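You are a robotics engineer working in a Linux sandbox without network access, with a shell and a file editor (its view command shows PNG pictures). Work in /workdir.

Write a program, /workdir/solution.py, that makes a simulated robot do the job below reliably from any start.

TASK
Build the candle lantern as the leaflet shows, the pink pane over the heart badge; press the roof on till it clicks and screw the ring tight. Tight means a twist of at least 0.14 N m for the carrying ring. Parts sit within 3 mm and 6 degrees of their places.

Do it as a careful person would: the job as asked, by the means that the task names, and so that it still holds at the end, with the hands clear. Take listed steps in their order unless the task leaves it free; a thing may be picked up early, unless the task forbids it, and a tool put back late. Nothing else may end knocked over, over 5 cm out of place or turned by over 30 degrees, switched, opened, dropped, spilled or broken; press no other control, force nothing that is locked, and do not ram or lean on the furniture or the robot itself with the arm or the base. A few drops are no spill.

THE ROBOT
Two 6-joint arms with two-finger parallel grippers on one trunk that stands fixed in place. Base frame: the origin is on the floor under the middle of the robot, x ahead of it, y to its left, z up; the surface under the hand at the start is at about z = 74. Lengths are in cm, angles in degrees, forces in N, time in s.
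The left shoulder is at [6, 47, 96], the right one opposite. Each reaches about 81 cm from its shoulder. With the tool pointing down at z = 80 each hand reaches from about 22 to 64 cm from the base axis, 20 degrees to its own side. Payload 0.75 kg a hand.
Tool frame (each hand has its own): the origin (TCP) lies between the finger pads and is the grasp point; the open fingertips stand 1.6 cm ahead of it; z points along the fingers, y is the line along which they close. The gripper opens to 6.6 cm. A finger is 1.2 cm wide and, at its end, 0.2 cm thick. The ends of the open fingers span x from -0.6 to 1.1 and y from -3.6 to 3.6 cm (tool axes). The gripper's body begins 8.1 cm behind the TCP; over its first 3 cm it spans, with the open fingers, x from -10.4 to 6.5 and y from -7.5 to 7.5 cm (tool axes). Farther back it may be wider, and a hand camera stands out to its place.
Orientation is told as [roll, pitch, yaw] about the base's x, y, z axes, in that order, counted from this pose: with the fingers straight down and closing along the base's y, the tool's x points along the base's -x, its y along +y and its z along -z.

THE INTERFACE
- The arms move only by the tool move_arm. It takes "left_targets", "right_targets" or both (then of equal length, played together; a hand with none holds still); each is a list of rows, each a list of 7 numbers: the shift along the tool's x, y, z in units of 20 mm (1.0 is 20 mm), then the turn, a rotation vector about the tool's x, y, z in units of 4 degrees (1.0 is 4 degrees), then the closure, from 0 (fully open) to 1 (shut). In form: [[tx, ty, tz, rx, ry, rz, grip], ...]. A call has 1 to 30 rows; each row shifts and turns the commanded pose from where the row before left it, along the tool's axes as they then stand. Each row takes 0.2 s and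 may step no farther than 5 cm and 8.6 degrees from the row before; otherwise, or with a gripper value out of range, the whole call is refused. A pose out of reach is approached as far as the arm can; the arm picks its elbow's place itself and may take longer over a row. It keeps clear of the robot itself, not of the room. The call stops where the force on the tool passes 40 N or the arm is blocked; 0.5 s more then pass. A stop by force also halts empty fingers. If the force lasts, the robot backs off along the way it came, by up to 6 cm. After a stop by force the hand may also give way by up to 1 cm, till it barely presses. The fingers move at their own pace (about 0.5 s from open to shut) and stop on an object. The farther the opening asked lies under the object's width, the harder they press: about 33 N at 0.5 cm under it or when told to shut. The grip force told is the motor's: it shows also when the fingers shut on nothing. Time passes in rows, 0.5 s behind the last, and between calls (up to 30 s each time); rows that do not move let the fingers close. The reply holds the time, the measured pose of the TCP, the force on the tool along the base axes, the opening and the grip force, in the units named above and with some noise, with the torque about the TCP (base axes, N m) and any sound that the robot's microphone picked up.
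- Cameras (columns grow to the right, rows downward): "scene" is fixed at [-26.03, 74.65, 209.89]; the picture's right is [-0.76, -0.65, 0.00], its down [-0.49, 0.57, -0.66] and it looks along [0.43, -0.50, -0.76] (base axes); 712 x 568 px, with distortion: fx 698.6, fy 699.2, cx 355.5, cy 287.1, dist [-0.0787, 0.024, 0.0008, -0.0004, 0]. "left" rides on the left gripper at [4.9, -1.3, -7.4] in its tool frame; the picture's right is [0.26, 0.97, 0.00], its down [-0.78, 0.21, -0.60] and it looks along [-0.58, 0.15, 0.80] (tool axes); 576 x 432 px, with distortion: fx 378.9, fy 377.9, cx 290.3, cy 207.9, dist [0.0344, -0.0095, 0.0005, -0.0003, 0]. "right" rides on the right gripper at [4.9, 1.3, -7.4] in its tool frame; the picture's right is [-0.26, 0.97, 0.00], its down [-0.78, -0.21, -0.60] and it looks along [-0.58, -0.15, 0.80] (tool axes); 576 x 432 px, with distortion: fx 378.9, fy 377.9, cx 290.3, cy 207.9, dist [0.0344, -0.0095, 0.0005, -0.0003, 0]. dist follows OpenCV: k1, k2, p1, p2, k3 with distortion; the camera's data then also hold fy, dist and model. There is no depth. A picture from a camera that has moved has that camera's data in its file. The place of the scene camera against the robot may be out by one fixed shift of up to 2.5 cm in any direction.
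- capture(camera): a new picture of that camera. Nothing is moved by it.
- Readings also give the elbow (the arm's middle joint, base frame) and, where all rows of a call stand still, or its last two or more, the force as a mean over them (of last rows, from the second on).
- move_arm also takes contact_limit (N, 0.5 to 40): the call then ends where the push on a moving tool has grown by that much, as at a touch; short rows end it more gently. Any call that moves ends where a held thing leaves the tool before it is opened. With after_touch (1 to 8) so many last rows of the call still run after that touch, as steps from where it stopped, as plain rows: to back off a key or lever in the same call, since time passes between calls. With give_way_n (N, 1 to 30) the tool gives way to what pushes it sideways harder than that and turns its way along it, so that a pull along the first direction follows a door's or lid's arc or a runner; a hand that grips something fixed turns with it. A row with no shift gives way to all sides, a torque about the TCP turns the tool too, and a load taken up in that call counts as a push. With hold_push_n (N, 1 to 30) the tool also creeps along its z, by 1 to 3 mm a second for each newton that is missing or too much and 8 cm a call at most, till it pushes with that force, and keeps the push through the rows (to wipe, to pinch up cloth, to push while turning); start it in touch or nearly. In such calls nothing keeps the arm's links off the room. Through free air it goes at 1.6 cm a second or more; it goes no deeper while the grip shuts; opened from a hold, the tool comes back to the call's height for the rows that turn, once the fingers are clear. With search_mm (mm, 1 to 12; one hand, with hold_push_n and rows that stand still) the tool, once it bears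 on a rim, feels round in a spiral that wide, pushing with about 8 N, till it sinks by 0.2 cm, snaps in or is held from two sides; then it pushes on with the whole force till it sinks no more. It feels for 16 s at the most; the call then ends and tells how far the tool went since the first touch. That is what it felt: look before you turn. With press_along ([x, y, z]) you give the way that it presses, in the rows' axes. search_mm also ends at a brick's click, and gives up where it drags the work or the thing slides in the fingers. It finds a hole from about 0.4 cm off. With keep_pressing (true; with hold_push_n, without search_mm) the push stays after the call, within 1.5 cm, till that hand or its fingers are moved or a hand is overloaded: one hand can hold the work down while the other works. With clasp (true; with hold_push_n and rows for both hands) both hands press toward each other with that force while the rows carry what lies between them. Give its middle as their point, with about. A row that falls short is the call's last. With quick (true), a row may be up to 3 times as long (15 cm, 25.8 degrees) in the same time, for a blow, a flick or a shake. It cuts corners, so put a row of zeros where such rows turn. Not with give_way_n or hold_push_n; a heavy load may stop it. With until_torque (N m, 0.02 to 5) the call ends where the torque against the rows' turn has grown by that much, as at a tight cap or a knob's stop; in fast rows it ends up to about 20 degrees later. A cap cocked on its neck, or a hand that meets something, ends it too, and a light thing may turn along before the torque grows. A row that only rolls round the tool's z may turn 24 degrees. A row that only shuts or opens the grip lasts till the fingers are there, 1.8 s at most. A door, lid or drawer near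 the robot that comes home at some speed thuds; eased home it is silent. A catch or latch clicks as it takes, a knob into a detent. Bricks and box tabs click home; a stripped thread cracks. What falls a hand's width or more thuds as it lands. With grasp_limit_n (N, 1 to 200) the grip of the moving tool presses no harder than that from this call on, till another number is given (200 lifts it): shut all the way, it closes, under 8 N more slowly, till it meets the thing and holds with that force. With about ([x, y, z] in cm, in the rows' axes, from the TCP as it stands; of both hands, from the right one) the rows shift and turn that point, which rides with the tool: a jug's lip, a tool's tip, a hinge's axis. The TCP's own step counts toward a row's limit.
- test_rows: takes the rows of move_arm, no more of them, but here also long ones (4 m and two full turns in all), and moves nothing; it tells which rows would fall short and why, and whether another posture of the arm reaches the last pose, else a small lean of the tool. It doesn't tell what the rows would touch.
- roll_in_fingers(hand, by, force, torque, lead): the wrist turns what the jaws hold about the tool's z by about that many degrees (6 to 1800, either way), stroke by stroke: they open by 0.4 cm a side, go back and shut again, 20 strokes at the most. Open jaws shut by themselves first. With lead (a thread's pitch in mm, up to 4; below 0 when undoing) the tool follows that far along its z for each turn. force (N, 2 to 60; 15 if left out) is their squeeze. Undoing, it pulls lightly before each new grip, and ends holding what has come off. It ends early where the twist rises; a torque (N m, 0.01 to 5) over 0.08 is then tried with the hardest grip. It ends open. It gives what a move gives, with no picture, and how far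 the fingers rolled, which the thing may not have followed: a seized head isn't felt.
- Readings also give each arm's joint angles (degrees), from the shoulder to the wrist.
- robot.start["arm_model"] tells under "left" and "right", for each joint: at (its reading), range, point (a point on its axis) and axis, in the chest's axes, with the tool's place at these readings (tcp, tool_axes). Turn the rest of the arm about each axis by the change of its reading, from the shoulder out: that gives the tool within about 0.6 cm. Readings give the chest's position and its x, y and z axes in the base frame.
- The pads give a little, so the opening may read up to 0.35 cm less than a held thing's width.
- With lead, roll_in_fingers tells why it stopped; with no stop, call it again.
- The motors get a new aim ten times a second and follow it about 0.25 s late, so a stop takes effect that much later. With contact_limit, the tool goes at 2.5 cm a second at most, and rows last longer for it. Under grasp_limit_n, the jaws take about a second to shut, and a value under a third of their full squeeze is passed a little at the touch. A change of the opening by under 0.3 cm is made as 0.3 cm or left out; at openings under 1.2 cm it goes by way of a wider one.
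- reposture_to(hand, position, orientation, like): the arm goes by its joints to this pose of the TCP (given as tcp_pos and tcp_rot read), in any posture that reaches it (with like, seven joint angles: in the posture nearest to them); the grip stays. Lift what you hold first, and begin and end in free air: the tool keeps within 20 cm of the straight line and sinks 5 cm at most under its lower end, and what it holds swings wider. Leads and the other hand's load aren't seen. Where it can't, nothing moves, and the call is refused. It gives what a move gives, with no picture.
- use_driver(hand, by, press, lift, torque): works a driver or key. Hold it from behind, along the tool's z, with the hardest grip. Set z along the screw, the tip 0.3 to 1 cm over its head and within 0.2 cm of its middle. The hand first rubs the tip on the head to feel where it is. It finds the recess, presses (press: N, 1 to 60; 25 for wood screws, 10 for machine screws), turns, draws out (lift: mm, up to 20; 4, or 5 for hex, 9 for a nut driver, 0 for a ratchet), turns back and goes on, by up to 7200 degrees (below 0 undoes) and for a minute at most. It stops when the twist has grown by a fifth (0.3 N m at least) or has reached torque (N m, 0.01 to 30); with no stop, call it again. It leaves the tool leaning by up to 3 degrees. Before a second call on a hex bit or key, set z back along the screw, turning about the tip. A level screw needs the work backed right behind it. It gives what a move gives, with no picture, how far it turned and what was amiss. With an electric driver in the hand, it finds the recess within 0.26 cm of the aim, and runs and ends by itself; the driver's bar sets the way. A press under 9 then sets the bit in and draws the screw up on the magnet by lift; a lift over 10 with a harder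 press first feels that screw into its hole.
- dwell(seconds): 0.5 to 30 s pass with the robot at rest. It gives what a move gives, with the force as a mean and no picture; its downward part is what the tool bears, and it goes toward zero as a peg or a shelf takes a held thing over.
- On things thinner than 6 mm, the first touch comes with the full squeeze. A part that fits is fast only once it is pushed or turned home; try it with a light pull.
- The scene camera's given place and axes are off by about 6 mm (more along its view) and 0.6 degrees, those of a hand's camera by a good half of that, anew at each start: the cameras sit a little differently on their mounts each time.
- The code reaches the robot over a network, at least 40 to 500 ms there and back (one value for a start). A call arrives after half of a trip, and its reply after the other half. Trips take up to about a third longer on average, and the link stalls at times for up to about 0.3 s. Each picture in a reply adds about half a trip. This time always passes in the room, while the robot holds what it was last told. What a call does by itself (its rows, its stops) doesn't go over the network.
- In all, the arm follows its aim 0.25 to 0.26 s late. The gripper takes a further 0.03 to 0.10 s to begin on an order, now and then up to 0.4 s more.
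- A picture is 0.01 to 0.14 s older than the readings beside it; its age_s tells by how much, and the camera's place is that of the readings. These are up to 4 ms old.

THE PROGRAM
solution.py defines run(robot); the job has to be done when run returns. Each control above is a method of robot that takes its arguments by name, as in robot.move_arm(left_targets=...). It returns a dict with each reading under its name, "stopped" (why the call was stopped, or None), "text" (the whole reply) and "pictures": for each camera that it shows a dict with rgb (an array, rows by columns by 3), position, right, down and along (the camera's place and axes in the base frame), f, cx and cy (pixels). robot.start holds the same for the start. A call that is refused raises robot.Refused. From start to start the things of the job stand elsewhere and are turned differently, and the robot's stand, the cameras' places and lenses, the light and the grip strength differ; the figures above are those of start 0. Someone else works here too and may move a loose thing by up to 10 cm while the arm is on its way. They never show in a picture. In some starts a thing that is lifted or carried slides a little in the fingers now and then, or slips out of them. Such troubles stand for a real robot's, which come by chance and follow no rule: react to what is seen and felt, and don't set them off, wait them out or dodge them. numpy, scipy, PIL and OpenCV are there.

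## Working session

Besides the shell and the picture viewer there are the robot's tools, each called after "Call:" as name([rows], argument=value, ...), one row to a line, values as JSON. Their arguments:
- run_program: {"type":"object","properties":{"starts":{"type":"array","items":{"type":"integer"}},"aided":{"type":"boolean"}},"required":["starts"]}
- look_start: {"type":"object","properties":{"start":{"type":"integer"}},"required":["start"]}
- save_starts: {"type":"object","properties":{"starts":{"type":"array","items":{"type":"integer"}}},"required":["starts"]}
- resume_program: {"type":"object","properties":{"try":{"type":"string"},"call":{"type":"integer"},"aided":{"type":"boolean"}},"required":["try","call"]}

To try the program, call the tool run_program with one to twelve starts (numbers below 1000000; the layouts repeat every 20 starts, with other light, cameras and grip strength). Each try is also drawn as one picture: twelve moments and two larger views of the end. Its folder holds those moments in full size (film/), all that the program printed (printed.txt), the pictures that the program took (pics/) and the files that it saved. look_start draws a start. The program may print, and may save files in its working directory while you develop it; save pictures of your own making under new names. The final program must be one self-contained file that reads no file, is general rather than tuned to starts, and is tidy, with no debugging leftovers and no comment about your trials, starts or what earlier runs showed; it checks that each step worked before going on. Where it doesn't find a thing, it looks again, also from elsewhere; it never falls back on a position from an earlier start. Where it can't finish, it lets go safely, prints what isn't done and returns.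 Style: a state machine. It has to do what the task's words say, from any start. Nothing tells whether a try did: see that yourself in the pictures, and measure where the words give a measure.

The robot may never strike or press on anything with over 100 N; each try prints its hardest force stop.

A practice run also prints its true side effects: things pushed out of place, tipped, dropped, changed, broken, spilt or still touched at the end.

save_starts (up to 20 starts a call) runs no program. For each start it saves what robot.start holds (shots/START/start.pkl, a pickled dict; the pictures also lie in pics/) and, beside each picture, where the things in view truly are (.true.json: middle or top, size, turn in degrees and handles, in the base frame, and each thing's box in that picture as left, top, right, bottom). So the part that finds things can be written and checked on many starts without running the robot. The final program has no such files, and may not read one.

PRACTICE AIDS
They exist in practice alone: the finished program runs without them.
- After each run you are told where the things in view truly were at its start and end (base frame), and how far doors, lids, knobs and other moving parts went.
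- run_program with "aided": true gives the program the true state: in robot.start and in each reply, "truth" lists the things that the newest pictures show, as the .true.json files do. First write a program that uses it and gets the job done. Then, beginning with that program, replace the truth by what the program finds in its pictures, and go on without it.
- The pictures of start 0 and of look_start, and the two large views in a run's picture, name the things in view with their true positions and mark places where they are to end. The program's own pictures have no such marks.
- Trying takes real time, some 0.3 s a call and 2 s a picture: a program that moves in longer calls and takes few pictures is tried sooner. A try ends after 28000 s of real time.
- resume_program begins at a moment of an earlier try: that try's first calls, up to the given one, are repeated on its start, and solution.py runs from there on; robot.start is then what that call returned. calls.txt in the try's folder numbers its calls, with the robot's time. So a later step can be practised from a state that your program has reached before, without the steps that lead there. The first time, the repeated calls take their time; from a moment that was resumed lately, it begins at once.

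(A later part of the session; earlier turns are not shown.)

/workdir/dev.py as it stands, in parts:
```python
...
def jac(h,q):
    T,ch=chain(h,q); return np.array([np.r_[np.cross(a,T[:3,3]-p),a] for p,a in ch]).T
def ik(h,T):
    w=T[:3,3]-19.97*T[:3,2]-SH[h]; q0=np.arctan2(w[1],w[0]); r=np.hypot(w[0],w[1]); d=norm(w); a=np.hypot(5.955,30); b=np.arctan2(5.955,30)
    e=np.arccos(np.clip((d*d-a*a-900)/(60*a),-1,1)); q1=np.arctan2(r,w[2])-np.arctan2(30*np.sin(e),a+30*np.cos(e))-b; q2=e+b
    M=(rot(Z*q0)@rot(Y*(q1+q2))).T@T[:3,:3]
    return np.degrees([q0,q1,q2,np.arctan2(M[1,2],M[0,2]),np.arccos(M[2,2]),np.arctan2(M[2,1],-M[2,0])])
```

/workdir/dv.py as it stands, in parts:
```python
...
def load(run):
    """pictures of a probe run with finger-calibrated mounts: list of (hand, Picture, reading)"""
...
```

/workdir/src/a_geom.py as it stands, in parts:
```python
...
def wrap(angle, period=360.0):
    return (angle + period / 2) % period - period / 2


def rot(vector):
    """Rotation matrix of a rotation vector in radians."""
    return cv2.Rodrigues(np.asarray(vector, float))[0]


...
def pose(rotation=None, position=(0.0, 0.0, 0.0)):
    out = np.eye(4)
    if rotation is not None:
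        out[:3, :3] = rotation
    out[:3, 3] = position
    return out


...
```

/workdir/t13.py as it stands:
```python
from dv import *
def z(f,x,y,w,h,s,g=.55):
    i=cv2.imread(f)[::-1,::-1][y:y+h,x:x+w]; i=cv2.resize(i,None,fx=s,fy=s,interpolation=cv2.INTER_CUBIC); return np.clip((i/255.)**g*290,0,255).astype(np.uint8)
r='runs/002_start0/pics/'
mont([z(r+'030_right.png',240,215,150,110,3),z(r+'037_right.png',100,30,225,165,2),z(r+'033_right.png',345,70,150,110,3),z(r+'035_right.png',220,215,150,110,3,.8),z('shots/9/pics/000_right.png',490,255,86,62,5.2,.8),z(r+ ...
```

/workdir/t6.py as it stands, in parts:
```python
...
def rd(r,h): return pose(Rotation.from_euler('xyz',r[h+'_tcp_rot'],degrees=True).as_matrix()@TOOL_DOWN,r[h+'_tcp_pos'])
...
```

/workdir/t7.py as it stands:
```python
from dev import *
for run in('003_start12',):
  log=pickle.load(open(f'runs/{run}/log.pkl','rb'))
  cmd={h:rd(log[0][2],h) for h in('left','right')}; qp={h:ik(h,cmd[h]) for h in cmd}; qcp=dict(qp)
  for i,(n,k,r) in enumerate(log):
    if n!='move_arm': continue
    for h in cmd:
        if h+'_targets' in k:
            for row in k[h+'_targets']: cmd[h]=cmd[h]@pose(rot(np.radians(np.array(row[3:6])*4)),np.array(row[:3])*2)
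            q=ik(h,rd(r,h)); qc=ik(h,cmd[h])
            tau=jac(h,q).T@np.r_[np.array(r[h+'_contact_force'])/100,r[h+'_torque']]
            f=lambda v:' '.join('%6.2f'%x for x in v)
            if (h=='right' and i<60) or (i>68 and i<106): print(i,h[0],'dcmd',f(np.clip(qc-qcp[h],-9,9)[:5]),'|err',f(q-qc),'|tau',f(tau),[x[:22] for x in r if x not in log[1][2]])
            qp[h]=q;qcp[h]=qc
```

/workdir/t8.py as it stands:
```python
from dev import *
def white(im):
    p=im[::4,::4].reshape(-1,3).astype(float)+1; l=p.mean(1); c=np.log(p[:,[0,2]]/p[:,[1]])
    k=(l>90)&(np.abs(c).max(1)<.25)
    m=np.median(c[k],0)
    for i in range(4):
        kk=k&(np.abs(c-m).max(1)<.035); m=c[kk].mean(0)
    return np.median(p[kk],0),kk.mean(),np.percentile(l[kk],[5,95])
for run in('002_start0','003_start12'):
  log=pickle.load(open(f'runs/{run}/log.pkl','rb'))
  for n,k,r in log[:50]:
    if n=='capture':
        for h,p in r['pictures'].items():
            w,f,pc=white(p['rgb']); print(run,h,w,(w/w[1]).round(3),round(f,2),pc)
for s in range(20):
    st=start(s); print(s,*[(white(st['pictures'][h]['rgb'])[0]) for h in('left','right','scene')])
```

```bash
cd /workdir; cat t1.txt; cat t12.py
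```

```text
--- 0 [29.87, 19.09, 109.1] [33.43, -11.17, 99.82] [-0.01, -0.02, 96.01] [-26.03  74.65 209.89]
   lantern frame [36.9, 5.3, 79.9] [10.0, 10.2, 11.8] -138.0 0 [74.0, 85.8] {}
   cream lantern candle [30.0, -27.0, 78.1] [3.8, 3.8, 5.8] -127.0 0 [75.2, 81.0] {}
   pink pane [45.1, 24.0, 80.3] [7.3, 0.3, 10.0] -76.0 0 [75.3, 85.3] {}
   yellow pane [35.4, 21.6, 80.3] [7.3, 0.3, 10.0] -76.0 0 [75.3, 85.3] {}
   blue pane [50.0, 25.2, 80.3] [7.3, 0.3, 10.0] -76.0 0 [75.3, 85.3] {}
   green pane [40.3, 22.8, 80.3] [7.3, 0.3, 10.0] -76.0 0 [75.3, 85.3] {}
   lantern roof [47.1, -24.9, 78.1] [10.6, 10.6, 6.3] -158.0 11 [73.9, 82.2] {}
   carrying ring [41.0, -12.3, 75.9] [3.8, 2.0, 4.7] 157.0 102 [74.4, 77.4] {}
   roof board [38.1, -17.2, 75.0] [16.8, 22.4, 2.1] -71.0 0 [74.0, 76.1] {}
   pane board [42.7, 23.4, 75.5] [14.0, 20.8, 3.0] -76.0 0 [74.0, 77.0] {}
--- 1 [32.05, 14.98, 102.73] [31.79, -15.51, 106.43] [0.0, 0.01, 95.99] [  0.3   92.83 205.34]
   lantern frame [48.7, -4.4, 79.9] [10.0, 10.2, 11.8] 151.0 0 [74.0, 85.8] {}
   cream lantern candle [37.6, -21.7, 78.1] [3.8, 3.8, 5.8] 81.0 0 [75.2, 80.9] {}
   pink pane [50.3, 23.9, 80.3] [7.3, 0.3, 10.0] -77.0 0 [75.3, 85.3] {}
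   yellow pane [40.5, 21.7, 80.3] [7.3, 0.3, 10.0] -77.0 0 [75.3, 85.3] {}
   blue pane [55.1, 25.1, 80.3] [7.3, 0.3, 10.0] -77.0 0 [75.3, 85.3] {}
   green pane [45.4, 22.8, 80.3] [7.3, 0.3, 10.0] -77.0 0 [75.3, 85.3] {}
   lantern roof [51.9, -28.6, 78.3] [10.6, 10.6, 6.3] -128.0 0 [75.2, 81.5] {}
   carrying ring [35.2, -32.5, 75.0] [3.8, 2.0, 4.7] -126.0 92 [73.2, 76.7] {}
   pane board [47.8, 23.4, 75.5] [14.0, 20.8, 3.0] -77.0 0 [74.0, 77.0] {}
   roof board [44.6, -24.1, 75.0] [16.8, 22.4, 2.1] -102.0 0 [74.0, 76.1] {}
--- 2 [26.67, 11.48, 107.47] [26.9, -10.67, 107.56] [0.0, 0.0, 96.0] [ 24.55  55.93 141.08]
   lantern frame [31.9, -0.7, 79.9] [10.0, 10.2, 11.8] 95.0 0 [74.0, 85.8] {}
   cream lantern candle [43.6, -14.6, 75.9] [3.8, 3.8, 5.8] -162.0 90 [73.7, 78.1] {}
   pink pane [38.8, 15.9, 80.3] [7.3, 0.3, 10.0] -104.0 0 [75.3, 85.3] {}
   yellow pane [29.1, 18.3, 80.3] [7.3, 0.3, 10.0] -104.0 0 [75.3, 85.3] {}
   blue pane [43.6, 14.6, 80.3] [7.3, 0.3, 10.0] -104.0 0 [75.3, 85.3] {}
   green pane [33.9, 17.1, 80.3] [7.3, 0.3, 10.0] -104.0 0 [75.3, 85.3] {}
   lantern roof [46.1, -39.0, 78.1] [10.6, 10.6, 6.3] -122.0 8 [73.9, 82.3] {}
   carrying ring [29.2, -28.5, 75.9] [3.8, 2.0, 4.7] -82.0 102 [74.4, 77.4] {}
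   pane board [36.4, 16.5, 75.5] [14.0, 20.8, 3.0] -104.0 0 [74.0, 77.0] {}
   roof board [38.6, -30.7, 75.0] [16.8, 22.4, 2.1] -73.0 0 [74.0, 76.1] {}
--- 3 [34.82, 27.25, 106.72] [34.25, -8.0, 96.69] [0.01, -0.0, 96.01] [ 44.5   80.62 134.39]
   lantern frame [50.2, 7.9, 79.9] [10.0, 10.2, 11.8] 130.0 0 [74.0, 85.8] {}
   cream lantern candle [34.9, -9.2, 78.1] [3.8, 3.8, 5.8] -16.0 0 [75.2, 80.9] {}
   pink pane [41.5, 30.3, 80.3] [7.3, 0.3, 10.0] -59.0 0 [75.3, 85.3] {}
   yellow pane [33.0, 25.1, 80.3] [7.3, 0.3, 10.0] -59.0 0 [75.3, 85.3] {}
   blue pane [45.8, 32.9, 80.3] [7.3, 0.3, 10.0] -59.0 0 [75.3, 85.3] {}
   green pane [37.3, 27.7, 80.3] [7.3, 0.3, 10.0] -59.0 0 [75.3, 85.3] {}
   lantern roof [50.3, -18.7, 78.3] [10.6, 10.6, 6.3] 81.0 0 [75.2, 81.5] {}
   carrying ring [46.4, -8.7, 75.3] [3.8, 2.0, 4.7] 174.0 122 [73.2, 77.4] {}
   roof board [39.3, -16.9, 75.0] [16.8, 22.4, 2.1] -101.0 0 [74.0, 76.1] {}
   pane board [39.4, 29.0, 75.5] [14.0, 20.8, 3.0] -59.0 0 [74.0, 77.0] {}
--- 4 [35.08, 22.79, 103.35] [28.04, -6.83, 104.51] [0.01, -0.02, 96.01] [ 16.31 -42.54 156.75]
   lantern frame [46.5, 1.0, 79.9] [10.0, 10.2, 11.8] 162.0 0 [74.0, 85.8] {}
   cream lantern candle [30.2, -17.0, 78.1] [3.8, 3.8, 5.8] 145.0 0 [75.2, 80.9] {}
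   pink pane [51.4, 19.0, 80.3] [7.3, 0.3, 10.0] -93.0 0 [75.3, 85.3] {}
   yellow pane [41.5, 19.5, 80.3] [7.3, 0.3, 10.0] -93.0 0 [75.3, 85.3] {}
   blue pane [56.4, 18.8, 80.3] [7.3, 0.3, 10.0] -93.0 0 [75.3, 85.3] {}
   green pane [46.4, 19.3, 80.3] [7.3, 0.3, 10.0] -93.0 0 [75.3, 85.3] {}
   lantern roof [49.2, -13.4, 77.9] [10.6, 10.6, 6.3] -3.0 7 [73.9, 82.0] {}
   carrying ring [32.3, -34.0, 75.0] [3.8, 2.0, 4.7] -114.0 90 [73.2, 76.8] {}
   pane board [48.9, 19.1, 75.5] [14.0, 20.8, 3.0] -93.0 0 [74.0, 77.0] {}
   roof board [39.8, -23.1, 75.0] [16.8, 22.4, 2.1] -84.0 0 [74.0, 76.1] {}
--- 5 [32.19, 14.54, 100.86] [27.51, -8.66, 96.79] [-0.01, -0.01, 96.0] [ -3.4   72.51 168.  ]
   lantern frame [54.6, -2.2, 79.9] [10.0, 10.2, 11.8] -50.0 0 [74.0, 85.8] {}
   cream lantern candle [40.4, -16.3, 78.1] [3.8, 3.8, 5.8] 54.0 0 [75.2, 80.9] {}
   pink pane [41.4, 22.4, 80.3] [7.3, 0.3, 10.0] -110.0 0 [75.3, 85.3] {}
   yellow pane [32.0, 25.7, 80.3] [7.3, 0.3, 10.0] -110.0 0 [75.3, 85.3] {}
   blue pane [46.1, 20.7, 80.3] [7.3, 0.3, 10.0] -110.0 0 [75.3, 85.3] {}
   green pane [36.7, 24.0, 80.3] [7.3, 0.3, 10.0] -110.0 0 [75.3, 85.3] {}
   lantern roof [50.7, -30.2, 78.3] [10.6, 10.6, 6.3] -142.0 0 [75.2, 81.5] {}
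   carrying ring [35.6, -30.0, 75.6] [3.8, 2.0, 4.7] -163.0 75 [73.7, 77.4] {}
   pane board [39.1, 23.2, 75.5] [14.0, 20.8, 3.0] -110.0 0 [74.0, 77.0] {}
   roof board [45.1, -24.0, 75.0] [16.8, 22.4, 2.1] -105.0 0 [74.0, 76.1] {}
--- 6 [32.51, 13.95, 100.78] [27.75, -7.88, 106.32] [-0.0, 0.0, 95.99] [ 25.21  65.35 135.17]
   lantern frame [45.8, -1.4, 79.9] [10.0, 10.2, 11.8] 99.0 0 [74.0, 85.8] {}
   cream lantern candle [35.3, -33.4, 75.9] [3.8, 3.8, 5.8] 0.0 90 [73.7, 78.2] {}
   pink pane [42.6, 21.5, 80.3] [7.3, 0.3, 10.0] -114.0 0 [75.3, 85.3] {}
   yellow pane [33.5, 25.7, 80.3] [7.3, 0.3, 10.0] -114.0 0 [75.3, 85.3] {}
   blue pane [47.1, 19.5, 80.3] [7.3, 0.3, 10.0] -114.0 0 [75.3, 85.3] {}
   green pane [38.0, 23.6, 80.3] [7.3, 0.3, 10.0] -114.0 0 [75.3, 85.3] {}
   lantern roof [53.6, -26.8, 78.0] [10.6, 10.6, 6.3] 148.0 8 [73.9, 82.0] {}
   carrying ring [42.5, -15.1, 75.9] [3.8, 2.0, 4.7] 31.0 102 [74.4, 77.4] {}
   pane board [40.3, 22.6, 75.5] [14.0, 20.8, 3.0] -114.0 0 [74.0, 77.0] {}
   roof board [43.7, -19.5, 75.0] [16.8, 22.4, 2.1] -89.0 0 [74.0, 76.1] {}
--- 7 [32.03, 15.02, 105.86] [34.24, -8.19, 96.77] [0.01, -0.01, 95.99] [ 10.22 -64.42 183.83]
   lantern frame [48.1, -3.7, 79.9] [10.0, 10.2, 11.8] -42.0 0 [74.0, 85.8] {}
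   cream lantern candle [35.2, -34.0, 76.9] [3.8, 3.8, 5.8] 122.0 0 [74.0, 79.8] {}
   pink pane [47.0, 27.0, 80.3] [7.3, 0.3, 10.0] -100.0 0 [75.3, 85.3] {}
   yellow pane [37.2, 28.8, 80.3] [7.3, 0.3, 10.0] -100.0 0 [75.3, 85.3] {}
   blue pane [51.9, 26.1, 80.3] [7.3, 0.3, 10.0] -100.0 0 [75.3, 85.3] {}
   green pane [42.1, 27.9, 80.3] [7.3, 0.3, 10.0] -100.0 0 [75.3, 85.3] {}
   lantern roof [53.1, -22.5, 78.3] [10.6, 10.6, 6.3] -50.0 0 [75.2, 81.5] {}
   carrying ring [31.5, -20.7, 75.3] [3.8, 2.0, 4.7] -96.0 122 [73.2, 77.4] {}
   roof board [43.8, -24.3, 75.0] [16.8, 22.4, 2.1] -95.0 0 [74.0, 76.1] {}
   pane board [44.5, 27.4, 75.5] [14.0, 20.8, 3.0] -100.0 0 [74.0, 77.0] {}
   lantern leaflet [75.2, -8.1, 87.3] [42.0, 19.3, 26.5] -90.0 0 [74.0, 100.5] {}
--- 8 [36.64, 20.04, 99.24] [32.48, -13.66, 101.62] [0.0, -0.0, 96.0] [  7.5  127.46 170.09]
   lantern frame [38.9, -0.8, 79.9] [10.0, 10.2, 11.8] -31.0 0 [74.0, 85.8] {}
   cream lantern candle [28.8, -9.2, 75.9] [3.8, 3.8, 5.8] -174.0 90 [73.3, 78.4] {}
   pink pane [43.7, 20.6, 80.3] [7.3, 0.3, 10.0] -73.0 0 [75.3, 85.3] {}
   yellow pane [34.1, 17.7, 80.3] [7.3, 0.3, 10.0] -73.0 0 [75.3, 85.3] {}
   blue pane [48.5, 22.0, 80.3] [7.3, 0.3, 10.0] -73.0 0 [75.3, 85.3] {}
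   green pane [38.9, 19.1, 80.3] [7.3, 0.3, 10.0] -73.0 0 [75.3, 85.3] {}
   lantern roof [41.8, -20.7, 78.3] [10.6, 10.6, 6.3] -52.0 0 [75.2, 81.5] {}
   carrying ring [20.0, -24.9, 75.0] [3.8, 2.0, 4.7] -173.0 88 [73.2, 76.9] {}
   pane board [41.3, 19.8, 75.5] [14.0, 20.8, 3.0] -73.0 0 [74.0, 77.0] {}
   roof board [32.1, -23.4, 75.0] [16.8, 22.4, 2.1] -79.0 0 [74.0, 76.1] {}
   lantern leaflet [68.3, -3.8, 87.3] [42.0, 19.3, 26.5] -98.0 0 [74.0, 100.5] {}
--- 9 [32.66, 13.46, 99.96] [39.01, -14.71, 96.77] [-0.0, 0.01, 96.0] [ 20.53  55.42 131.24]
   lantern frame [51.6, -2.8, 79.9] [10.0, 10.2, 11.8] -9.0 0 [74.0, 85.8] {}
   cream lantern candle [32.3, -19.1, 75.9] [3.8, 3.8, 5.8] 75.0 90 [73.7, 78.1] {}
   pink pane [47.5, 19.2, 80.3] [7.3, 0.3, 10.0] -91.0 0 [75.3, 85.3] {}
   yellow pane [37.5, 19.4, 80.3] [7.3, 0.3, 10.0] -91.0 0 [75.3, 85.3] {}
   blue pane [52.5, 19.1, 80.3] [7.3, 0.3, 10.0] -91.0 0 [75.3, 85.3] {}
   green pane [42.5, 19.3, 80.3] [7.3, 0.3, 10.0] -91.0 0 [75.3, 85.3] {}
   lantern roof [50.1, -24.2, 78.3] [10.6, 10.6, 6.3] 58.0 0 [75.2, 81.5] {}
   carrying ring [42.4, -36.8, 75.4] [3.8, 2.0, 4.7] 48.0 121 [72.8, 77.9] {}
   roof board [48.7, -26.7, 75.0] [16.8, 22.4, 2.1] -82.0 0 [74.0, 76.1] {}
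   pane board [45.0, 19.3, 75.5] [14.0, 20.8, 3.0] -91.0 0 [74.0, 77.0] {}
--- 10 [27.2, 9.99, 106.36] [30.84, -17.24, 105.16] [-0.01, -0.0, 96.0] [-22.03  79.8  199.43]
   lantern frame [54.6, -10.5, 79.9] [10.0, 10.2, 11.8] -32.0 0 [74.0, 85.8] {}
   cream lantern candle [30.9, -42.2, 75.9] [3.8, 3.8, 5.8] 145.0 90 [73.7, 78.1] {}
   pink pane [49.6, 13.1, 80.3] [7.3, 0.3, 10.0] -108.0 0 [75.3, 85.3] {}
   yellow pane [40.1, 16.2, 80.3] [7.3, 0.3, 10.0] -108.0 0 [75.3, 85.3] {}
   blue pane [54.4, 11.6, 80.3] [7.3, 0.3, 10.0] -108.0 0 [75.3, 85.3] {}
   green pane [44.8, 14.6, 80.3] [7.3, 0.3, 10.0] -108.0 0 [75.3, 85.3] {}
   lantern roof [56.6, -39.1, 78.3] [10.6, 10.6, 6.3] 171.0 0 [75.2, 81.5] {}
   carrying ring [41.3, -36.6, 76.0] [3.8, 2.0, 4.7] -173.0 97 [74.2, 77.8] {}
   pane board [47.2, 13.9, 75.5] [14.0, 20.8, 3.0] -108.0 0 [74.0, 77.0] {}
   roof board [47.3, -33.2, 75.0] [16.8, 22.4, 2.1] -110.0 0 [74.0, 76.1] {}
--- 11 [42.31, 36.66, 101.14] [28.66, -2.99, 105.92] [-0.02, 0.0, 95.99] [ 19.21 101.52 152.39]
   lantern frame [43.6, 3.3, 79.9] [10.0, 10.2, 11.8] 10.0 0 [74.0, 85.8] {}
   cream lantern candle [33.7, -19.0, 78.1] [3.8, 3.8, 5.8] -91.0 0 [75.2, 80.9] {}
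   pink pane [45.6, 32.4, 80.3] [7.3, 0.3, 10.0] -77.0 0 [75.3, 85.3] {}
   yellow pane [35.8, 30.1, 80.3] [7.3, 0.3, 10.0] -77.0 0 [75.3, 85.3] {}
   blue pane [50.4, 33.5, 80.3] [7.3, 0.3, 10.0] -77.0 0 [75.3, 85.3] {}
   green pane [40.7, 31.3, 80.3] [7.3, 0.3, 10.0] -77.0 0 [75.3, 85.3] {}
   lantern roof [50.9, -15.6, 78.3] [10.6, 10.6, 6.3] 57.0 0 [75.2, 81.5] {}
   carrying ring [44.9, -25.0, 75.7] [3.8, 2.0, 4.7] -20.0 110 [73.9, 77.4] {}
   pane board [43.1, 31.8, 75.5] [14.0, 20.8, 3.0] -77.0 0 [74.0, 77.0] {}
   roof board [43.8, -16.1, 75.0] [16.8, 22.4, 2.1] -110.0 0 [74.0, 76.1] {}
--- 12 [35.39, 22.12, 99.32] [27.28, -9.57, 106.36] [-0.02, -0.01, 96.0] [-14.55  40.18 139.34]
   lantern frame [34.0, 0.6, 79.9] [10.0, 10.2, 11.8] -107.0 0 [74.0, 85.8] {}
   cream lantern candle [50.3, -26.6, 76.9] [3.8, 3.8, 5.8] 53.0 0 [74.0, 79.8] {}
   pink pane [42.5, 21.3, 80.3] [7.3, 0.3, 10.0] -92.0 0 [75.3, 85.3] {}
   yellow pane [32.5, 21.6, 80.3] [7.3, 0.3, 10.0] -92.0 0 [75.3, 85.3] {}
   blue pane [47.5, 21.2, 80.3] [7.3, 0.3, 10.0] -92.0 0 [75.3, 85.3] {}
   green pane [37.5, 21.5, 80.3] [7.3, 0.3, 10.0] -92.0 0 [75.3, 85.3] {}
   lantern roof [31.8, -22.5, 78.3] [10.6, 10.6, 6.3] -108.0 0 [75.2, 81.5] {}
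   carrying ring [44.1, -38.4, 75.1] [3.8, 2.0, 4.7] 49.0 113 [72.9, 77.2] {}
   pane board [40.0, 21.4, 75.5] [14.0, 20.8, 3.0] -92.0 0 [74.0, 77.0] {}
   roof board [37.0, -29.1, 75.0] [16.8, 22.4, 2.1] -77.0 0 [74.0, 76.1] {}
--- 13 [32.68, 13.64, 100.6] [32.67, -13.44, 102.31] [0.01, 0.01, 95.99] [  2.69  71.   167.18]
   lantern frame [47.7, 2.7, 79.9] [10.0, 10.2, 11.8] 82.0 0 [74.0, 85.8] {}
   cream lantern candle [44.4, -12.3, 78.1] [3.8, 3.8, 5.8] 131.0 0 [75.2, 80.9] {}
   pink pane [47.7, 20.9, 80.3] [7.3, 0.3, 10.0] -104.0 0 [75.3, 85.3] {}
   yellow pane [38.0, 23.3, 80.3] [7.3, 0.3, 10.0] -104.0 0 [75.3, 85.3] {}
   blue pane [52.6, 19.7, 80.3] [7.3, 0.3, 10.0] -104.0 0 [75.3, 85.3] {}
   green pane [42.9, 22.1, 80.3] [7.3, 0.3, 10.0] -104.0 0 [75.3, 85.3] {}
   lantern roof [46.1, -29.1, 78.2] [10.6, 10.6, 6.3] 102.0 12 [73.9, 82.5] {}
   carrying ring [53.3, -9.2, 75.3] [3.8, 2.0, 4.7] -28.0 83 [74.0, 76.6] {}
   pane board [45.3, 21.5, 75.5] [14.0, 20.8, 3.0] -104.0 0 [74.0, 77.0] {}
   roof board [43.6, -19.9, 75.0] [16.8, 22.4, 2.1] -82.0 0 [74.0, 76.1] {}
--- 14 [31.56, 16.0, 106.66] [33.07, -12.24, 102.68] [0.0, 0.02, 96.01] [ 16.57  62.62 131.33]
   lantern frame [45.4, 2.6, 79.9] [10.0, 10.2, 11.8] 31.0 0 [74.0, 85.8] {}
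   cream lantern candle [47.3, -8.6, 75.9] [3.8, 3.8, 5.8] 177.0 90 [73.4, 78.4] {}
   pink pane [46.9, 23.4, 80.3] [7.3, 0.3, 10.0] -116.0 0 [75.3, 85.3] {}
   yellow pane [38.0, 27.8, 80.3] [7.3, 0.3, 10.0] -116.0 0 [75.3, 85.3] {}
   blue pane [51.4, 21.2, 80.3] [7.3, 0.3, 10.0] -116.0 0 [75.3, 85.3] {}
   green pane [42.4, 25.6, 80.3] [7.3, 0.3, 10.0] -116.0 0 [75.3, 85.3] {}
   lantern roof [45.5, -27.5, 78.2] [10.6, 10.6, 6.3] 173.0 7 [74.2, 82.3] {}
   carrying ring [52.1, -18.5, 74.7] [3.8, 2.0, 4.7] -124.0 102 [73.2, 76.2] {}
   roof board [38.1, -22.2, 75.0] [16.8, 22.4, 2.1] -96.0 0 [74.0, 76.1] {}
   pane board [44.7, 24.5, 75.5] [14.0, 20.8, 3.0] -116.0 0 [74.0, 77.0] {}
   lantern leaflet [69.4, 4.7, 87.3] [42.0, 19.3, 26.5] -92.0 0 [74.0, 100.5] {}
--- 15 [30.6, 17.86, 107.09] [32.83, -12.96, 100.87] [-0.0, -0.01, 96.0] [ 23.74  38.49 159.07]
   lantern frame [46.7, -0.4, 79.9] [10.0, 10.2, 11.8] 132.0 0 [74.0, 85.8] {}
   cream lantern candle [46.3, -40.2, 75.9] [3.8, 3.8, 5.8] -169.0 90 [73.3, 78.4] {}
   pink pane [45.8, 21.9, 80.3] [7.3, 0.3, 10.0] -55.0 0 [75.3, 85.3] {}
   yellow pane [37.5, 16.2, 80.3] [7.3, 0.3, 10.0] -55.0 0 [75.3, 85.3] {}
   blue pane [49.9, 24.7, 80.3] [7.3, 0.3, 10.0] -55.0 0 [75.3, 85.3] {}
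   green pane [41.7, 19.0, 80.3] [7.3, 0.3, 10.0] -55.0 0 [75.3, 85.3] {}
   lantern roof [43.2, -23.5, 78.3] [10.6, 10.6, 6.3] -46.0 0 [75.2, 81.5] {}
   carrying ring [27.3, -18.8, 75.3] [3.8, 2.0, 4.7] -12.0 83 [73.9, 76.7] {}
   roof board [37.5, -27.1, 75.0] [16.8, 22.4, 2.1] -80.0 0 [74.0, 76.1] {}
   pane board [43.7, 20.5, 75.5] [14.0, 20.8, 3.0] -55.0 0 [74.0, 77.0] {}
   lantern leaflet [70.4, -8.3, 87.3] [42.0, 19.3, 26.5] -92.0 0 [74.0, 100.5] {}
--- 16 [30.4, 18.13, 109.64] [27.89, -7.36, 104.25] [-0.0, -0.0, 95.99] [ 29.78 -57.48 149.75]
   lantern frame [45.4, 2.9, 79.9] [10.0, 10.2, 11.8] 161.0 0 [74.0, 85.8] {}
   cream lantern candle [40.9, -9.4, 75.9] [3.8, 3.8, 5.8] -24.0 90 [73.2, 78.6] {}
   pink pane [47.2, 24.7, 80.3] [7.3, 0.3, 10.0] -57.0 0 [75.3, 85.3] {}
   yellow pane [38.8, 19.3, 80.3] [7.3, 0.3, 10.0] -57.0 0 [75.3, 85.3] {}
   blue pane [51.4, 27.3, 80.3] [7.3, 0.3, 10.0] -57.0 0 [75.3, 85.3] {}
   green pane [43.0, 22.0, 80.3] [7.3, 0.3, 10.0] -57.0 0 [75.3, 85.3] {}
   lantern roof [50.0, -29.2, 78.3] [10.6, 10.6, 6.3] 111.0 0 [75.2, 81.5] {}
   carrying ring [31.7, -31.7, 74.7] [3.8, 2.0, 4.7] 53.0 102 [73.1, 76.3] {}
   roof board [42.4, -24.7, 75.0] [16.8, 22.4, 2.1] -111.0 0 [74.0, 76.1] {}
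   pane board [45.1, 23.3, 75.5] [14.0, 20.8, 3.0] -57.0 0 [74.0, 77.0] {}
--- 17 [31.4, 16.28, 108.2] [32.79, -13.02, 99.27] [-0.01, 0.01, 95.99] [ 26.89  64.71 137.64]
   lantern frame [38.5, 0.9, 79.9] [10.0, 10.2, 11.8] -110.0 0 [74.0, 85.8] {}
   cream lantern candle [36.0, -16.5, 78.1] [3.8, 3.8, 5.8] -107.0 0 [75.2, 80.9] {}
   pink pane [37.8, 24.0, 80.3] [7.3, 0.3, 10.0] -66.0 0 [75.3, 85.3] {}
   yellow pane [28.7, 20.0, 80.3] [7.3, 0.3, 10.0] -66.0 0 [75.3, 85.3] {}
   blue pane [42.4, 26.0, 80.3] [7.3, 0.3, 10.0] -66.0 0 [75.3, 85.3] {}
   green pane [33.2, 22.0, 80.3] [7.3, 0.3, 10.0] -66.0 0 [75.3, 85.3] {}
   lantern roof [47.7, -29.7, 78.3] [10.6, 10.6, 6.3] -64.0 9 [74.3, 82.2] {}
   carrying ring [46.9, -13.8, 75.3] [3.8, 2.0, 4.7] 122.0 122 [72.9, 77.8] {}
   roof board [41.3, -21.9, 75.0] [16.8, 22.4, 2.1] -107.0 0 [74.0, 76.1] {}
   pane board [35.5, 23.0, 75.5] [14.0, 20.8, 3.0] -66.0 0 [74.0, 77.0] {}
--- 18 [34.88, 5.31, 101.09] [33.42, -25.13, 106.0] [0.02, -0.01, 96.0] [-18.56  44.51 171.63]
   lantern frame [42.9, -11.3, 79.9] [10.0, 10.2, 11.8] 14.0 0 [74.0, 85.8] {}
   cream lantern candle [31.2, -20.8, 75.9] [3.8, 3.8, 5.8] 10.0 90 [73.6, 78.2] {}
   pink pane [38.4, 5.7, 80.3] [7.3, 0.3, 10.0] -82.0 0 [75.3, 85.3] {}
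   yellow pane [28.5, 4.4, 80.3] [7.3, 0.3, 10.0] -82.0 0 [75.3, 85.3] {}
   blue pane [43.4, 6.4, 80.3] [7.3, 0.3, 10.0] -82.0 0 [75.3, 85.3] {}
   green pane [33.5, 5.1, 80.3] [7.3, 0.3, 10.0] -82.0 0 [75.3, 85.3] {}
   lantern roof [38.7, -34.2, 78.5] [10.6, 10.6, 6.3] 158.0 1 [75.2, 81.7] {}
   carrying ring [54.1, -32.2, 74.7] [3.8, 2.0, 4.7] -14.0 102 [73.2, 76.2] {}
   pane board [36.0, 5.4, 75.5] [14.0, 20.8, 3.0] -82.0 0 [74.0, 77.0] {}
   roof board [40.7, -32.0, 75.0] [16.8, 22.4, 2.1] -88.0 0 [74.0, 76.1] {}
   lantern leaflet [71.4, 1.3, 87.3] [42.0, 19.3, 26.5] -72.0 0 [74.0, 100.5] {}
--- 19 [32.97, 12.87, 102.73] [26.4, -11.74, 106.36] [0.01, 0.01, 96.0] [ 23.09  75.74 109.33]
   lantern frame [40.9, -2.3, 79.9] [10.0, 10.2, 11.8] 24.0 0 [74.0, 85.8] {}
   cream lantern candle [26.3, -25.2, 78.1] [3.8, 3.8, 5.8] -111.0 0 [75.2, 80.9] {}
   pink pane [36.9, 20.9, 80.3] [7.3, 0.3, 10.0] -79.0 0 [75.3, 85.3] {}
   yellow pane [27.1, 19.0, 80.3] [7.3, 0.3, 10.0] -79.0 0 [75.3, 85.3] {}
   blue pane [41.9, 21.8, 80.3] [7.3, 0.3, 10.0] -79.0 0 [75.3, 85.3] {}
   green pane [32.0, 20.0, 80.3] [7.3, 0.3, 10.0] -79.0 0 [75.3, 85.3] {}
   lantern roof [37.9, -30.2, 78.3] [10.6, 10.6, 6.3] -38.0 0 [75.2, 81.5] {}
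   carrying ring [24.3, -16.4, 74.7] [3.8, 2.0, 4.7] 161.0 102 [73.2, 76.2] {}
   pane board [34.5, 20.4, 75.5] [14.0, 20.8, 3.0] -79.0 0 [74.0, 77.0] {}
   roof board [35.7, -27.5, 75.0] [16.8, 22.4, 2.1] -89.0 0 [74.0, 76.1] {}
   lantern leaflet [68.2, 3.6, 87.3] [42.0, 19.3, 26.5] -104.0 0 [74.0, 100.5] {}
stopped : None
text : time_s: 0.0
left_tcp_pos: [29.87, 19.09, 109.1]
left_tcp_rot: [0.9, 0.8, -0.2]
left_contact_force: [-0.3, -0.6, 0.0]
left_torque: [0.0, 0.0, 0.01]
left_opening: 6.59
left_finger_force: 0.0
left_joint angles: [49.4, 2.6, 0.0, 80.9, 0.0, 97.7, 49.2]
left_elbow: [10.81, 41.39, 125.7]
right_tcp_pos: [33.43, -11.17, 99.82]
right_tcp_rot: [-0.9, 0.8, 0.3]
right_contact_force: [-0.5, 0.5, 1.3]
right_torque: [0.04, 0.0, 0.03]
right_opening: 6.59
right_finger_force: 0.1
right_joint angles: [52.6, 19.6, 0.0, 75.2, 0.1, 86.5, 52.2]
right_elbow: [15.49, -34.6, 122.31]
chest position: [-0.01, -0.02, 96.01]
chest axes: [[1.0, 0.0, 0.0], [0.0, 1.0, 0.0], [0.0, 0.0, 1.0]]
time_s : 0.0
left_tcp_pos : [29.87, 19.09, 109.1]
left_tcp_rot : [0.9, 0.8, -0.2]
left_contact_force : [-0.3, -0.6, 0.0]
left_torque : [0.0, 0.0, 0.01]
left_opening : 6.59
left_finger_force : 0.0
left_joint angles : [49.4, 2.6, 0.0, 80.9, 0.0, 97.7, 49.2]
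left_elbow : [10.81, 41.39, 125.7]
right_tcp_pos : [33.43, -11.17, 99.82]
right_tcp_rot : [-0.9, 0.8, 0.3]
right_contact_force : [-0.5, 0.5, 1.3]
right_torque : [0.04, 0.0, 0.03]
right_opening : 6.59
right_finger_force : 0.1
right_joint angles : [52.6, 19.6, 0.0, 75.2, 0.1, 86.5, 52.2]
right_elbow : [15.49, -34.6, 122.31]
chest position : [-0.01, -0.02, 96.01]
chest axes : [[1.0, 0.0, 0.0], [0.0, 1.0, 0.0], [0.0, 0.0, 1.0]]
arm_model : {'left': {'at': [49.44, 2.64, 0.0, 80.88, 0.05, 97.66, 49.23], 'range': [[-175.0, 175.0], [-104.0, 70.0], [0.0, 0.0], [2.0, 178.0], [-175.0, 175.0], [-105.0, 126.0], [-175.0, 175.0]], 'point': [[6.0, 47.0, -4.8], [6.0, 47.0, 0.0], [6.0, 47.0, 0.0], [10.77, 41.43, 29.69], [23.69, 26.33, 31.95], [30.15, 18.79, 33.08], [30.0, 18.94, 22.61]], 'axis': [[0.0, 0.0, -1.0], [0.7597, 0.6503, 0.0], [0.0, 0.0, 0.0], [0.7597, 0.6503, 0.0], [-0.6461, 0.7549, -0.1129], [0.7598, 0.6502, -0.0008], [0.014, -0.0151, 0.9998]], 'slides': [False, False, False, False, False, False, False], 'tcp': [29.88, 19.09, 13.11], 'tool_axes': [[-0.9999, 0.0029, 0.0133], [0.0031, 0.9999, 0.0151], [-0.0132, 0.0151, -0.9998]]}, 'right': {'at': [52.57, 19.57, 0.0, 75.19, 0.05, 86.48, 52.23], 'range': [[-175.0, 175.0], [-104.0, 70.0], [0.0, 0.0], [2.0, 178.0], [-175.0, 175.0], [-105.0, 126.0], [-175.0, 175.0]], 'point': [[6.0, -47.0, -4.81], [6.0, -47.0, 0.0], [6.0, -47.0, 0.0], [15.52, -34.57, 26.27], [27.63, -18.74, 24.61], [33.69, -10.82, 23.79], [33.54, -11.0, 13.31]], 'axis': [[0.0, 0.0, 1.0], [-0.7941, 0.6078, 0.0], [0.0, 0.0, 0.0], [-0.7941, 0.6078, 0.0], [0.6057, 0.7914, -0.0829], [-0.7941, 0.6078, 0.0009], [-0.0138, -0.0166, -0.9998]], 'slides': [False, False, False, False, False, False, False], 'tcp': [33.42, -11.16, 3.82], 'tool_axes': [[-0.9999, -0.005, 0.0131], [-0.0052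, 0.9999, -0.0166], [-0.013, -0.0166, -0.9998]]}}
scene {'position': array([-26.03,  74.65, 209.89]), 'right': array([-0.7574, -0.6529,  0.    ]), 'down': array([-0.493 ,  0.5719, -0.6556]), 'along': array([ 0.4281, -0.4966, -0.7551]), 'f': 698.6, 'cx': 355.5, 'cy': 287.1, 'fy': 699.2, 'dist': array([-0.0787,  0.024 ,  0.0008, -0.0004,  0.    ]), 'model': 'radial', 'age_s': 0.033, 'rgb': (568, 712, 3)}
right {'position': array([ 28.58,  -9.65, 107.16]), 'right': array([ 0.2508,  0.9678, -0.0197]), 'down': array([ 0.7853, -0.1915,  0.5887]), 'along': array([ 0.566 , -0.1631, -0.8081]), 'f': 378.9, 'cx': 290.3, 'cy': 207.9, 'fy': 377.9, 'dist': array([ 0.0344, -0.0095,  0.0005, -0.0003,  0.    ]), 'model': 'radial', 'age_s': 0.045, 'rgb': (432, 576, 3)}
left {'position': array([ 25.07,  17.73, 116.51]), 'right': array([-0.2533,  0.9672,  0.0185]), 'down': array([0.785 , 0.1942, 0.5883]), 'along': array([ 0.5653,  0.1635, -0.8085]), 'f': 378.9, 'cx': 290.3, 'cy': 207.9, 'fy': 377.9, 'dist': array([ 0.0344, -0.0095,  0.0005, -0.0003,  0.    ]), 'model': 'radial', 'age_s': 0.032, 'rgb': (432, 576, 3)}
from dv import *
from scipy.optimize import least_squares
D=pickle.load(open('cal.pkl','rb'))
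def grav(h,q):
    T,ch=chain(h,q); pts=[(ch[2][0]*.5+ch[1][0]*.5,0.8,1),(ch[2][0]*.5+ch[4][0]*.5,0.9,2),(apply(T,[-1,0,-13]),0.9,5)]
    return np.array([sum(np.cross((p-ch[j][0])/100,-Z*m*9.81)@ch[j][1] for p,m,last in pts if j<=last) for j in range(6)])
for s in(0,2,12):
  for h in('left','right'):
    d=[x for x in D if x[0]==s and x[1]==h]
    if len(d)<5: continue
    Q=[ik(h,x[3]) for x in d]; G=[grav(h,q) for q in Q]
    true=[x[2]@inv(x[5])@inv(x[4]) for x in d]
    E=np.array([offset(x[3],t) for x,t in zip(d,true)]);E[:,3:]=np.degrees(E[:,3:])
    print(s,h,len(d),'tcp err mean',E.mean(0),'sd',E.std(0))
    dq=np.array([wrap(ik(h,t)-q) for t,q in zip(true,Q)]); print('    dq mean',dq.mean(0),'sd',dq.std(0))
    if s==12 and h=='left': print(np.c_[Q,dq])
    for name,use in(('off',range(6)),('off+base',range(9)),('off+base+mount',range(12)),('off+sag',[0,1,2,3,4,5,12,13,14,15]),('all',range(16))):
        use=list(use)
        def res(y,full=False):
            x=np.zeros(16);x[use]=y;r=[]
            for q,g,t in zip(Q,G,true):
                T=shift(*x[6:9])@fk(h,q+x[:6]+g*np.r_[0,x[12:16],0])@pose(rot(np.radians(x[9:12])))
                e=offset(T,t);r.append(np.r_[e[:3],np.degrees(e[3:])])
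            r=np.array(r)
            return r if full else np.r_[(r/[.1,.1,.1,.3,.3,.3]).ravel(),y/3]
        o=least_squares(res,np.zeros(len(use)),loss='soft_l1'); print('   ',name,o.x,'rms',np.sqrt((res(o.x,True)**2).mean(0)))
```

View /workdir/start0/pics/000_scene.png

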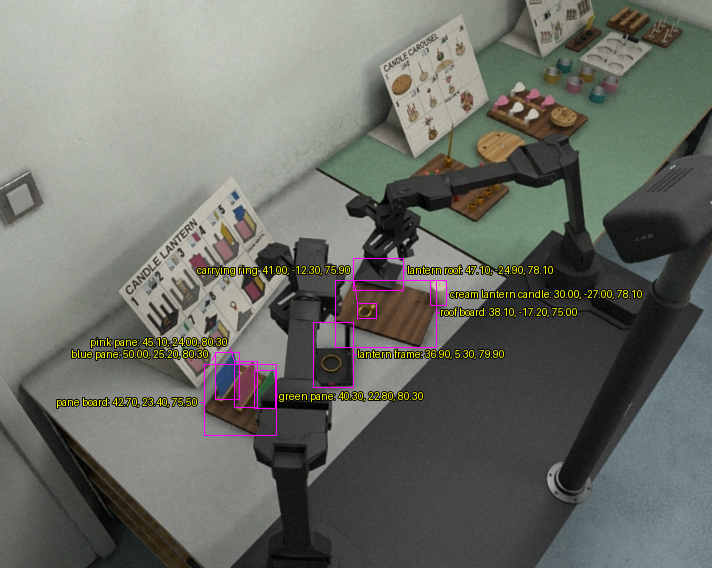

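```bash
cd /workdir; mkdir -p old; mv t1.py t2.py t3.py t4.py t5.py t6.py t7.py t8.py t9.py t10.py t13.py fitdev.py fit0.pkl o.txt old/ 2>/dev/null
cat > p1.py <<'EOF'
from dv import *
log=pickle.load(open('runs/003_start12/log.pkl','rb'))
h='left'
C=rd(log[0][2],h); rows=[]
for n,k,r in log[1:]:
    if n!='move_arm' or h+'_targets' not in k: continue
    for x in k[h+'_targets']: C=C@pose(rot(np.radians(np.array(x[3:6])*4)),np.array(x[:3])*2)
    T=rd(r,h); q=ik(h,T); qc=ik(h,C)
    J=jac(h,q); tau=J[:3].T@np.array(r[h+'_contact_force'])/100+J[3:].T@np.array(r[h+'_torque'])
    rows.append(np.r_[q,wrap(qc-q),tau]); 
    if len(r)>17: print([x for x in r if 'hand' in x])
rows=np.array(rows)
print(rows[:15]); print(rows[-55:-18])
for j in range(6):
    A=np.c_[rows[-55:,6+j],np.ones(55)]; c=np.linalg.lstsq(A,rows[-55:,12+j],rcond=None)[0]; print(j,c*[57.3,1],np.std(A@c-rows[-55:,12+j]))
EOF
python p1.py
```

```text
[]
[]
[]
[]
[]
[]
[]
[]
[]
[]
[]
[]
[]
[]
[]
[]
[]
[]
[]
[]
[]
[]
[]
[]
[]
[]
[]
[]
[]
[]
[]
[]
[]
[]
[]
[]
[]
[]
[]
[]
[]
[]
[]
[]
[]
[]
[]
[]
[]
[]
[]
[]
[]
[]
[]
[]
[]
[]
[]
[]
[]
[]
[]
[]
[]
[]
[]
[]
[]
[]
[]
[]
[]
[]
[[ -28.25  -20.27  106.67   -0.34   93.19  -28.47   -0.36   -0.15    0.35    0.34    0.21   -0.14    0.2    -0.25   -1.55    0.1    -0.85   -0.1 ]
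 [ -62.6    45.29   37.9    -5.51  101.76  -63.08    0.08    0.44   -1.17   -0.85    0.32   -0.45   -0.61    1.84    2.82   -0.04    2.19    0.09]
 [ -62.13   25.84   75.3    -6.32   66.19  -88.17    0.09   -1.17    0.49   -0.61   -0.37   -0.07    0.4    -0.44   -2.3     0.03   -1.59    0.03]
 [ -47.4    35.27   53.16  -26.66   84.56 -101.32    0.03    0.1    -0.45   -0.75    0.03   -0.52   -0.7     0.99    2.51    0.33    2.03    0.05]
 [ -55.78   27.84   71.61  -10.72   62.22 -135.33    0.08   -1.25    0.59   -0.17   -0.24   -0.4     0.65    0.15   -2.32    0.05   -1.9     0.04]
 [ -45.97   30.57   66.98  -22.64   67.86 -146.78    0.15    0.24   -0.36   -0.73   -0.22   -0.13   -0.94    0.74    2.34    0.19    1.69    0.13]
 [ -49.39   25.58   73.85  -20.93   62.01 -132.97   -0.1    -1.49    0.92   -0.17   -0.46    0.63   -0.01    0.17   -2.35   -0.42   -1.86   -0.1 ]
 [ -49.7    41.2    50.33  -22.94   84.25 -106.33   -0.26    0.21   -0.39   -0.33    0.03    0.59   -0.76    1.46    3.      0.26    2.29   -0.09]
 [ -64.77   37.17   50.41   -4.23   87.56  -90.85    0.17   -1.84    1.16   -0.19   -0.52    0.46    0.09   -0.82   -3.05   -0.11   -2.66   -0.07]
 [ -73.03   37.07   53.48    7.9    91.39  -66.85    0.1    -0.38    0.52   -0.37    0.      0.37   -0.51   -1.26   -1.55   -0.13   -0.79   -0.05]
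 [ -65.3    26.44   72.83    1.9    81.01  -26.91    0.29   -1.63    1.05   -0.85   -0.32    0.62   -0.31   -0.4    -2.5    -0.14   -1.85   -0.1 ]
 [ -60.9    29.58   59.48    1.47   98.31    9.83    0.45    0.23   -0.32   -0.33   -0.08    0.9     0.24    0.57    2.48   -0.01    1.9    -0.07]
 [ -54.21   26.21   70.15    0.41   85.59   48.74    0.37   -1.28    0.77   -0.49   -0.23    0.76   -0.37   -0.63   -2.72   -0.16   -1.92   -0.08]
 [ -74.88   29.43   72.68   33.8    82.12   57.49   -0.03   -0.28    1.26   -0.02   -0.56    0.38   -0.13   -1.06   -1.02    0.16   -0.26   -0.07]
 [ -56.47   40.36   50.83    7.53   87.78  110.49    0.03    0.68   -1.31   -0.7     0.6     0.63    0.45    1.49    2.95   -0.03    2.16   -0.11]]
[[-57.41  29.54  65.     0.08  85.77 -57.02   0.15   0.09  -0.5   -0.08   0.1   -0.25   0.32   1.41   2.91   0.1    1.77   0.05]
 [-57.45  29.8   64.59   0.16  85.87 -57.06   0.33   0.02  -0.4   -0.16   0.13  -0.06  -0.08   0.74   2.63  -0.08   1.9    0.03]
 [-57.44  29.91  64.36   0.16  85.98 -57.05   0.46   0.1   -0.49  -0.16   0.14   0.08  -0.31   1.11   2.87  -0.13   1.91   0.02]
 [-57.36  30.13  63.91   0.11  86.12 -57.07   0.53   0.07  -0.37  -0.11   0.13   0.24  -0.18   0.72   2.76  -0.14   2.03  -0.05]
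 [-57.19  30.46  63.3    0.11  86.4  -57.     0.51  -0.07  -0.08  -0.11  -0.02   0.31  -0.48   0.74   2.68  -0.27   1.97  -0.1 ]
 [-57.    30.5   63.23   0.11  86.44 -56.91   0.46   0.1   -0.34  -0.11   0.07   0.36  -0.38   1.14   2.73  -0.23   1.8   -0.09]
 [-56.85  30.53  63.15   0.11  86.49 -56.76   0.45   0.26  -0.59  -0.11   0.16   0.35  -0.29   0.93   2.74  -0.21   1.92  -0.09]
 [-56.78  30.95  62.47   0.11  86.75 -56.68   0.51   0.04  -0.25  -0.11   0.04   0.42  -0.35   0.91   2.7   -0.21   1.9   -0.09]
 [-56.76  30.99  62.39   0.11  86.78 -56.67   0.36  -0.2    0.17  -0.11  -0.13   0.26  -0.17  -0.41   0.45  -0.1    0.7   -0.02]
 [-56.77  31.09  62.25   0.14  86.69 -56.68   0.22  -0.49   0.64  -0.14  -0.17   0.13   0.19  -0.8   -1.49   0.05  -0.87   0.01]
 [-56.76  31.05  62.96   0.14  86.38 -56.67   0.07  -0.66   0.26  -0.14   0.01  -0.02  -0.39  -0.38  -1.42  -0.2   -1.1   -0.01]
 [-56.76  31.    63.05   0.14  86.34 -56.66  -0.08  -0.8    0.5   -0.14  -0.09  -0.17   0.01   0.23  -0.73  -0.05  -0.77   0.03]
 [-56.9   31.04  63.05   0.14  86.31 -56.71  -0.08  -1.02   0.82  -0.14  -0.19  -0.27   0.03  -0.61  -2.03   0.07  -1.45   0.08]
 [-57.05  31.11  63.34   0.13  86.3  -56.76  -0.07  -1.29   0.85  -0.13  -0.3   -0.36  -0.09  -0.2   -2.23  -0.01  -1.83   0.09]
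 [-57.05  30.94  63.96   0.1   85.99 -56.85  -0.22  -1.31   0.55  -0.1   -0.12  -0.41   0.18  -0.42  -2.75   0.09  -2.17   0.07]
 [-57.24  30.7   64.34   0.1   85.85 -57.05  -0.17  -1.26   0.48  -0.1   -0.11  -0.36  -0.03  -0.54  -2.64  -0.04  -2.01   0.03]
 [-57.38  30.66  64.39   0.1   85.84 -57.08  -0.18  -1.41   0.74  -0.1   -0.22  -0.47   0.35  -0.48  -2.64   0.16  -2.04   0.04]
 [-57.59  30.36  64.88   0.18  85.6  -57.4   -0.11  -1.29   0.56  -0.18  -0.1   -0.3    0.1   -0.57  -2.77   0.03  -2.09   0.08]
 [-57.58  30.43  64.81   0.12  85.88 -57.39   0.17  -0.98   0.01  -0.12  -0.14  -0.02   0.05   0.91   0.75  -0.04   0.13   0.01]
 [-57.58  30.4   64.81   0.12  85.9  -57.38   0.26  -1.25   0.5   -0.12  -0.35   0.06  -0.01   0.21  -0.93  -0.06  -0.89  -0.01]
 [-57.6   30.19  65.26   0.18  85.39 -57.41   0.38  -1.33   0.53  -0.18  -0.03   0.19  -0.06   0.09  -2.21  -0.08  -1.93  -0.05]
 [-57.61  29.86  65.64   0.18  85.34 -57.42   0.48  -1.29   0.62  -0.18  -0.17   0.29   0.12  -0.41  -2.66  -0.02  -2.06  -0.06]
 [-57.44  29.53  66.14   0.18  85.17 -57.35   0.4   -1.24   0.6   -0.18  -0.19   0.32   0.01  -0.05  -2.46  -0.07  -2.06  -0.1 ]
 [-57.4   29.26  66.66   0.18  84.91 -57.32   0.46  -1.26   0.54  -0.18  -0.12   0.38  -0.01  -0.29  -2.66  -0.09  -2.12  -0.11]
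 [-57.33  28.94  67.15   0.18  84.74 -57.24   0.48  -1.23   0.52  -0.18  -0.13   0.4    0.01  -0.68  -2.69  -0.03  -1.93  -0.09]
 [-57.16  28.84  67.35   0.18  84.64 -57.07   0.41  -1.41   0.78  -0.18  -0.21   0.32  -0.07  -0.23  -2.55  -0.07  -2.03  -0.08]
 [-57.15  28.82  67.37   0.18  84.64 -57.07   0.31  -1.1    0.3   -0.18  -0.03   0.22  -0.22   0.79  -0.54  -0.13  -0.88  -0.04]
 [-57.1   28.79  67.43   0.16  84.76 -57.02   0.16  -0.79  -0.22  -0.16   0.04   0.08   0.38   0.88   0.76   0.1    0.16  -0.03]
 [-57.1   28.76  67.38   0.16  84.83 -57.01   0.06  -0.47  -0.65  -0.16   0.14  -0.03  -0.09   1.25   1.86  -0.08   0.9    0.01]
 [-57.11  28.77  66.95   0.13  85.03 -57.02  -0.02  -0.2   -0.69  -0.13   0.14  -0.11   0.53   1.03   1.92   0.21   1.06   0.01]
 [-57.13  28.77  66.34   0.13  85.28 -57.04  -0.09   0.09  -0.55  -0.13   0.07  -0.18   0.35   0.75   2.46   0.15   1.68   0.04]
 [-57.21  28.89  65.93   0.11  85.35 -57.02  -0.1    0.26  -0.62  -0.11   0.2   -0.29   0.31   0.67   2.66   0.18   1.93   0.07]
 [-57.35  29.13  65.45   0.16  85.67 -57.16  -0.06   0.31  -0.63  -0.16   0.07  -0.25   0.38   0.96   2.69   0.19   1.78   0.08]
 [-57.4   29.47  64.87   0.16  85.91 -57.12  -0.1    0.26  -0.54  -0.16   0.02  -0.39   0.25   0.84   2.52   0.09   1.72   0.07]
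 [-57.5   29.82  64.27   0.16  86.16 -57.21  -0.1    0.22  -0.44  -0.16  -0.03  -0.38   0.     0.81   2.63  -0.03   1.86   0.07]
 [-57.65  30.06  63.73   0.16  86.46 -57.36  -0.04   0.27  -0.4   -0.16  -0.12  -0.33   0.18   0.89   2.68   0.07   1.86   0.09]
 [-57.69  29.98  63.9    0.22  86.09 -57.4    0.18  -0.24   0.43  -0.22  -0.16  -0.1    0.19  -0.84  -1.11   0.07  -0.51   0.01]]
0 [-33.48   0.1 ] 0.21394122539540067
1 [31.07  0.41] 0.7632081002595097
2 [-216.4     0.44] 0.7679360321394837
3 [9.01 0.  ] 0.1157004298731636
4 [364.51   0.33] 1.0949811026114304
5 [-12.35  -0.  ] 0.021481840994369453
```

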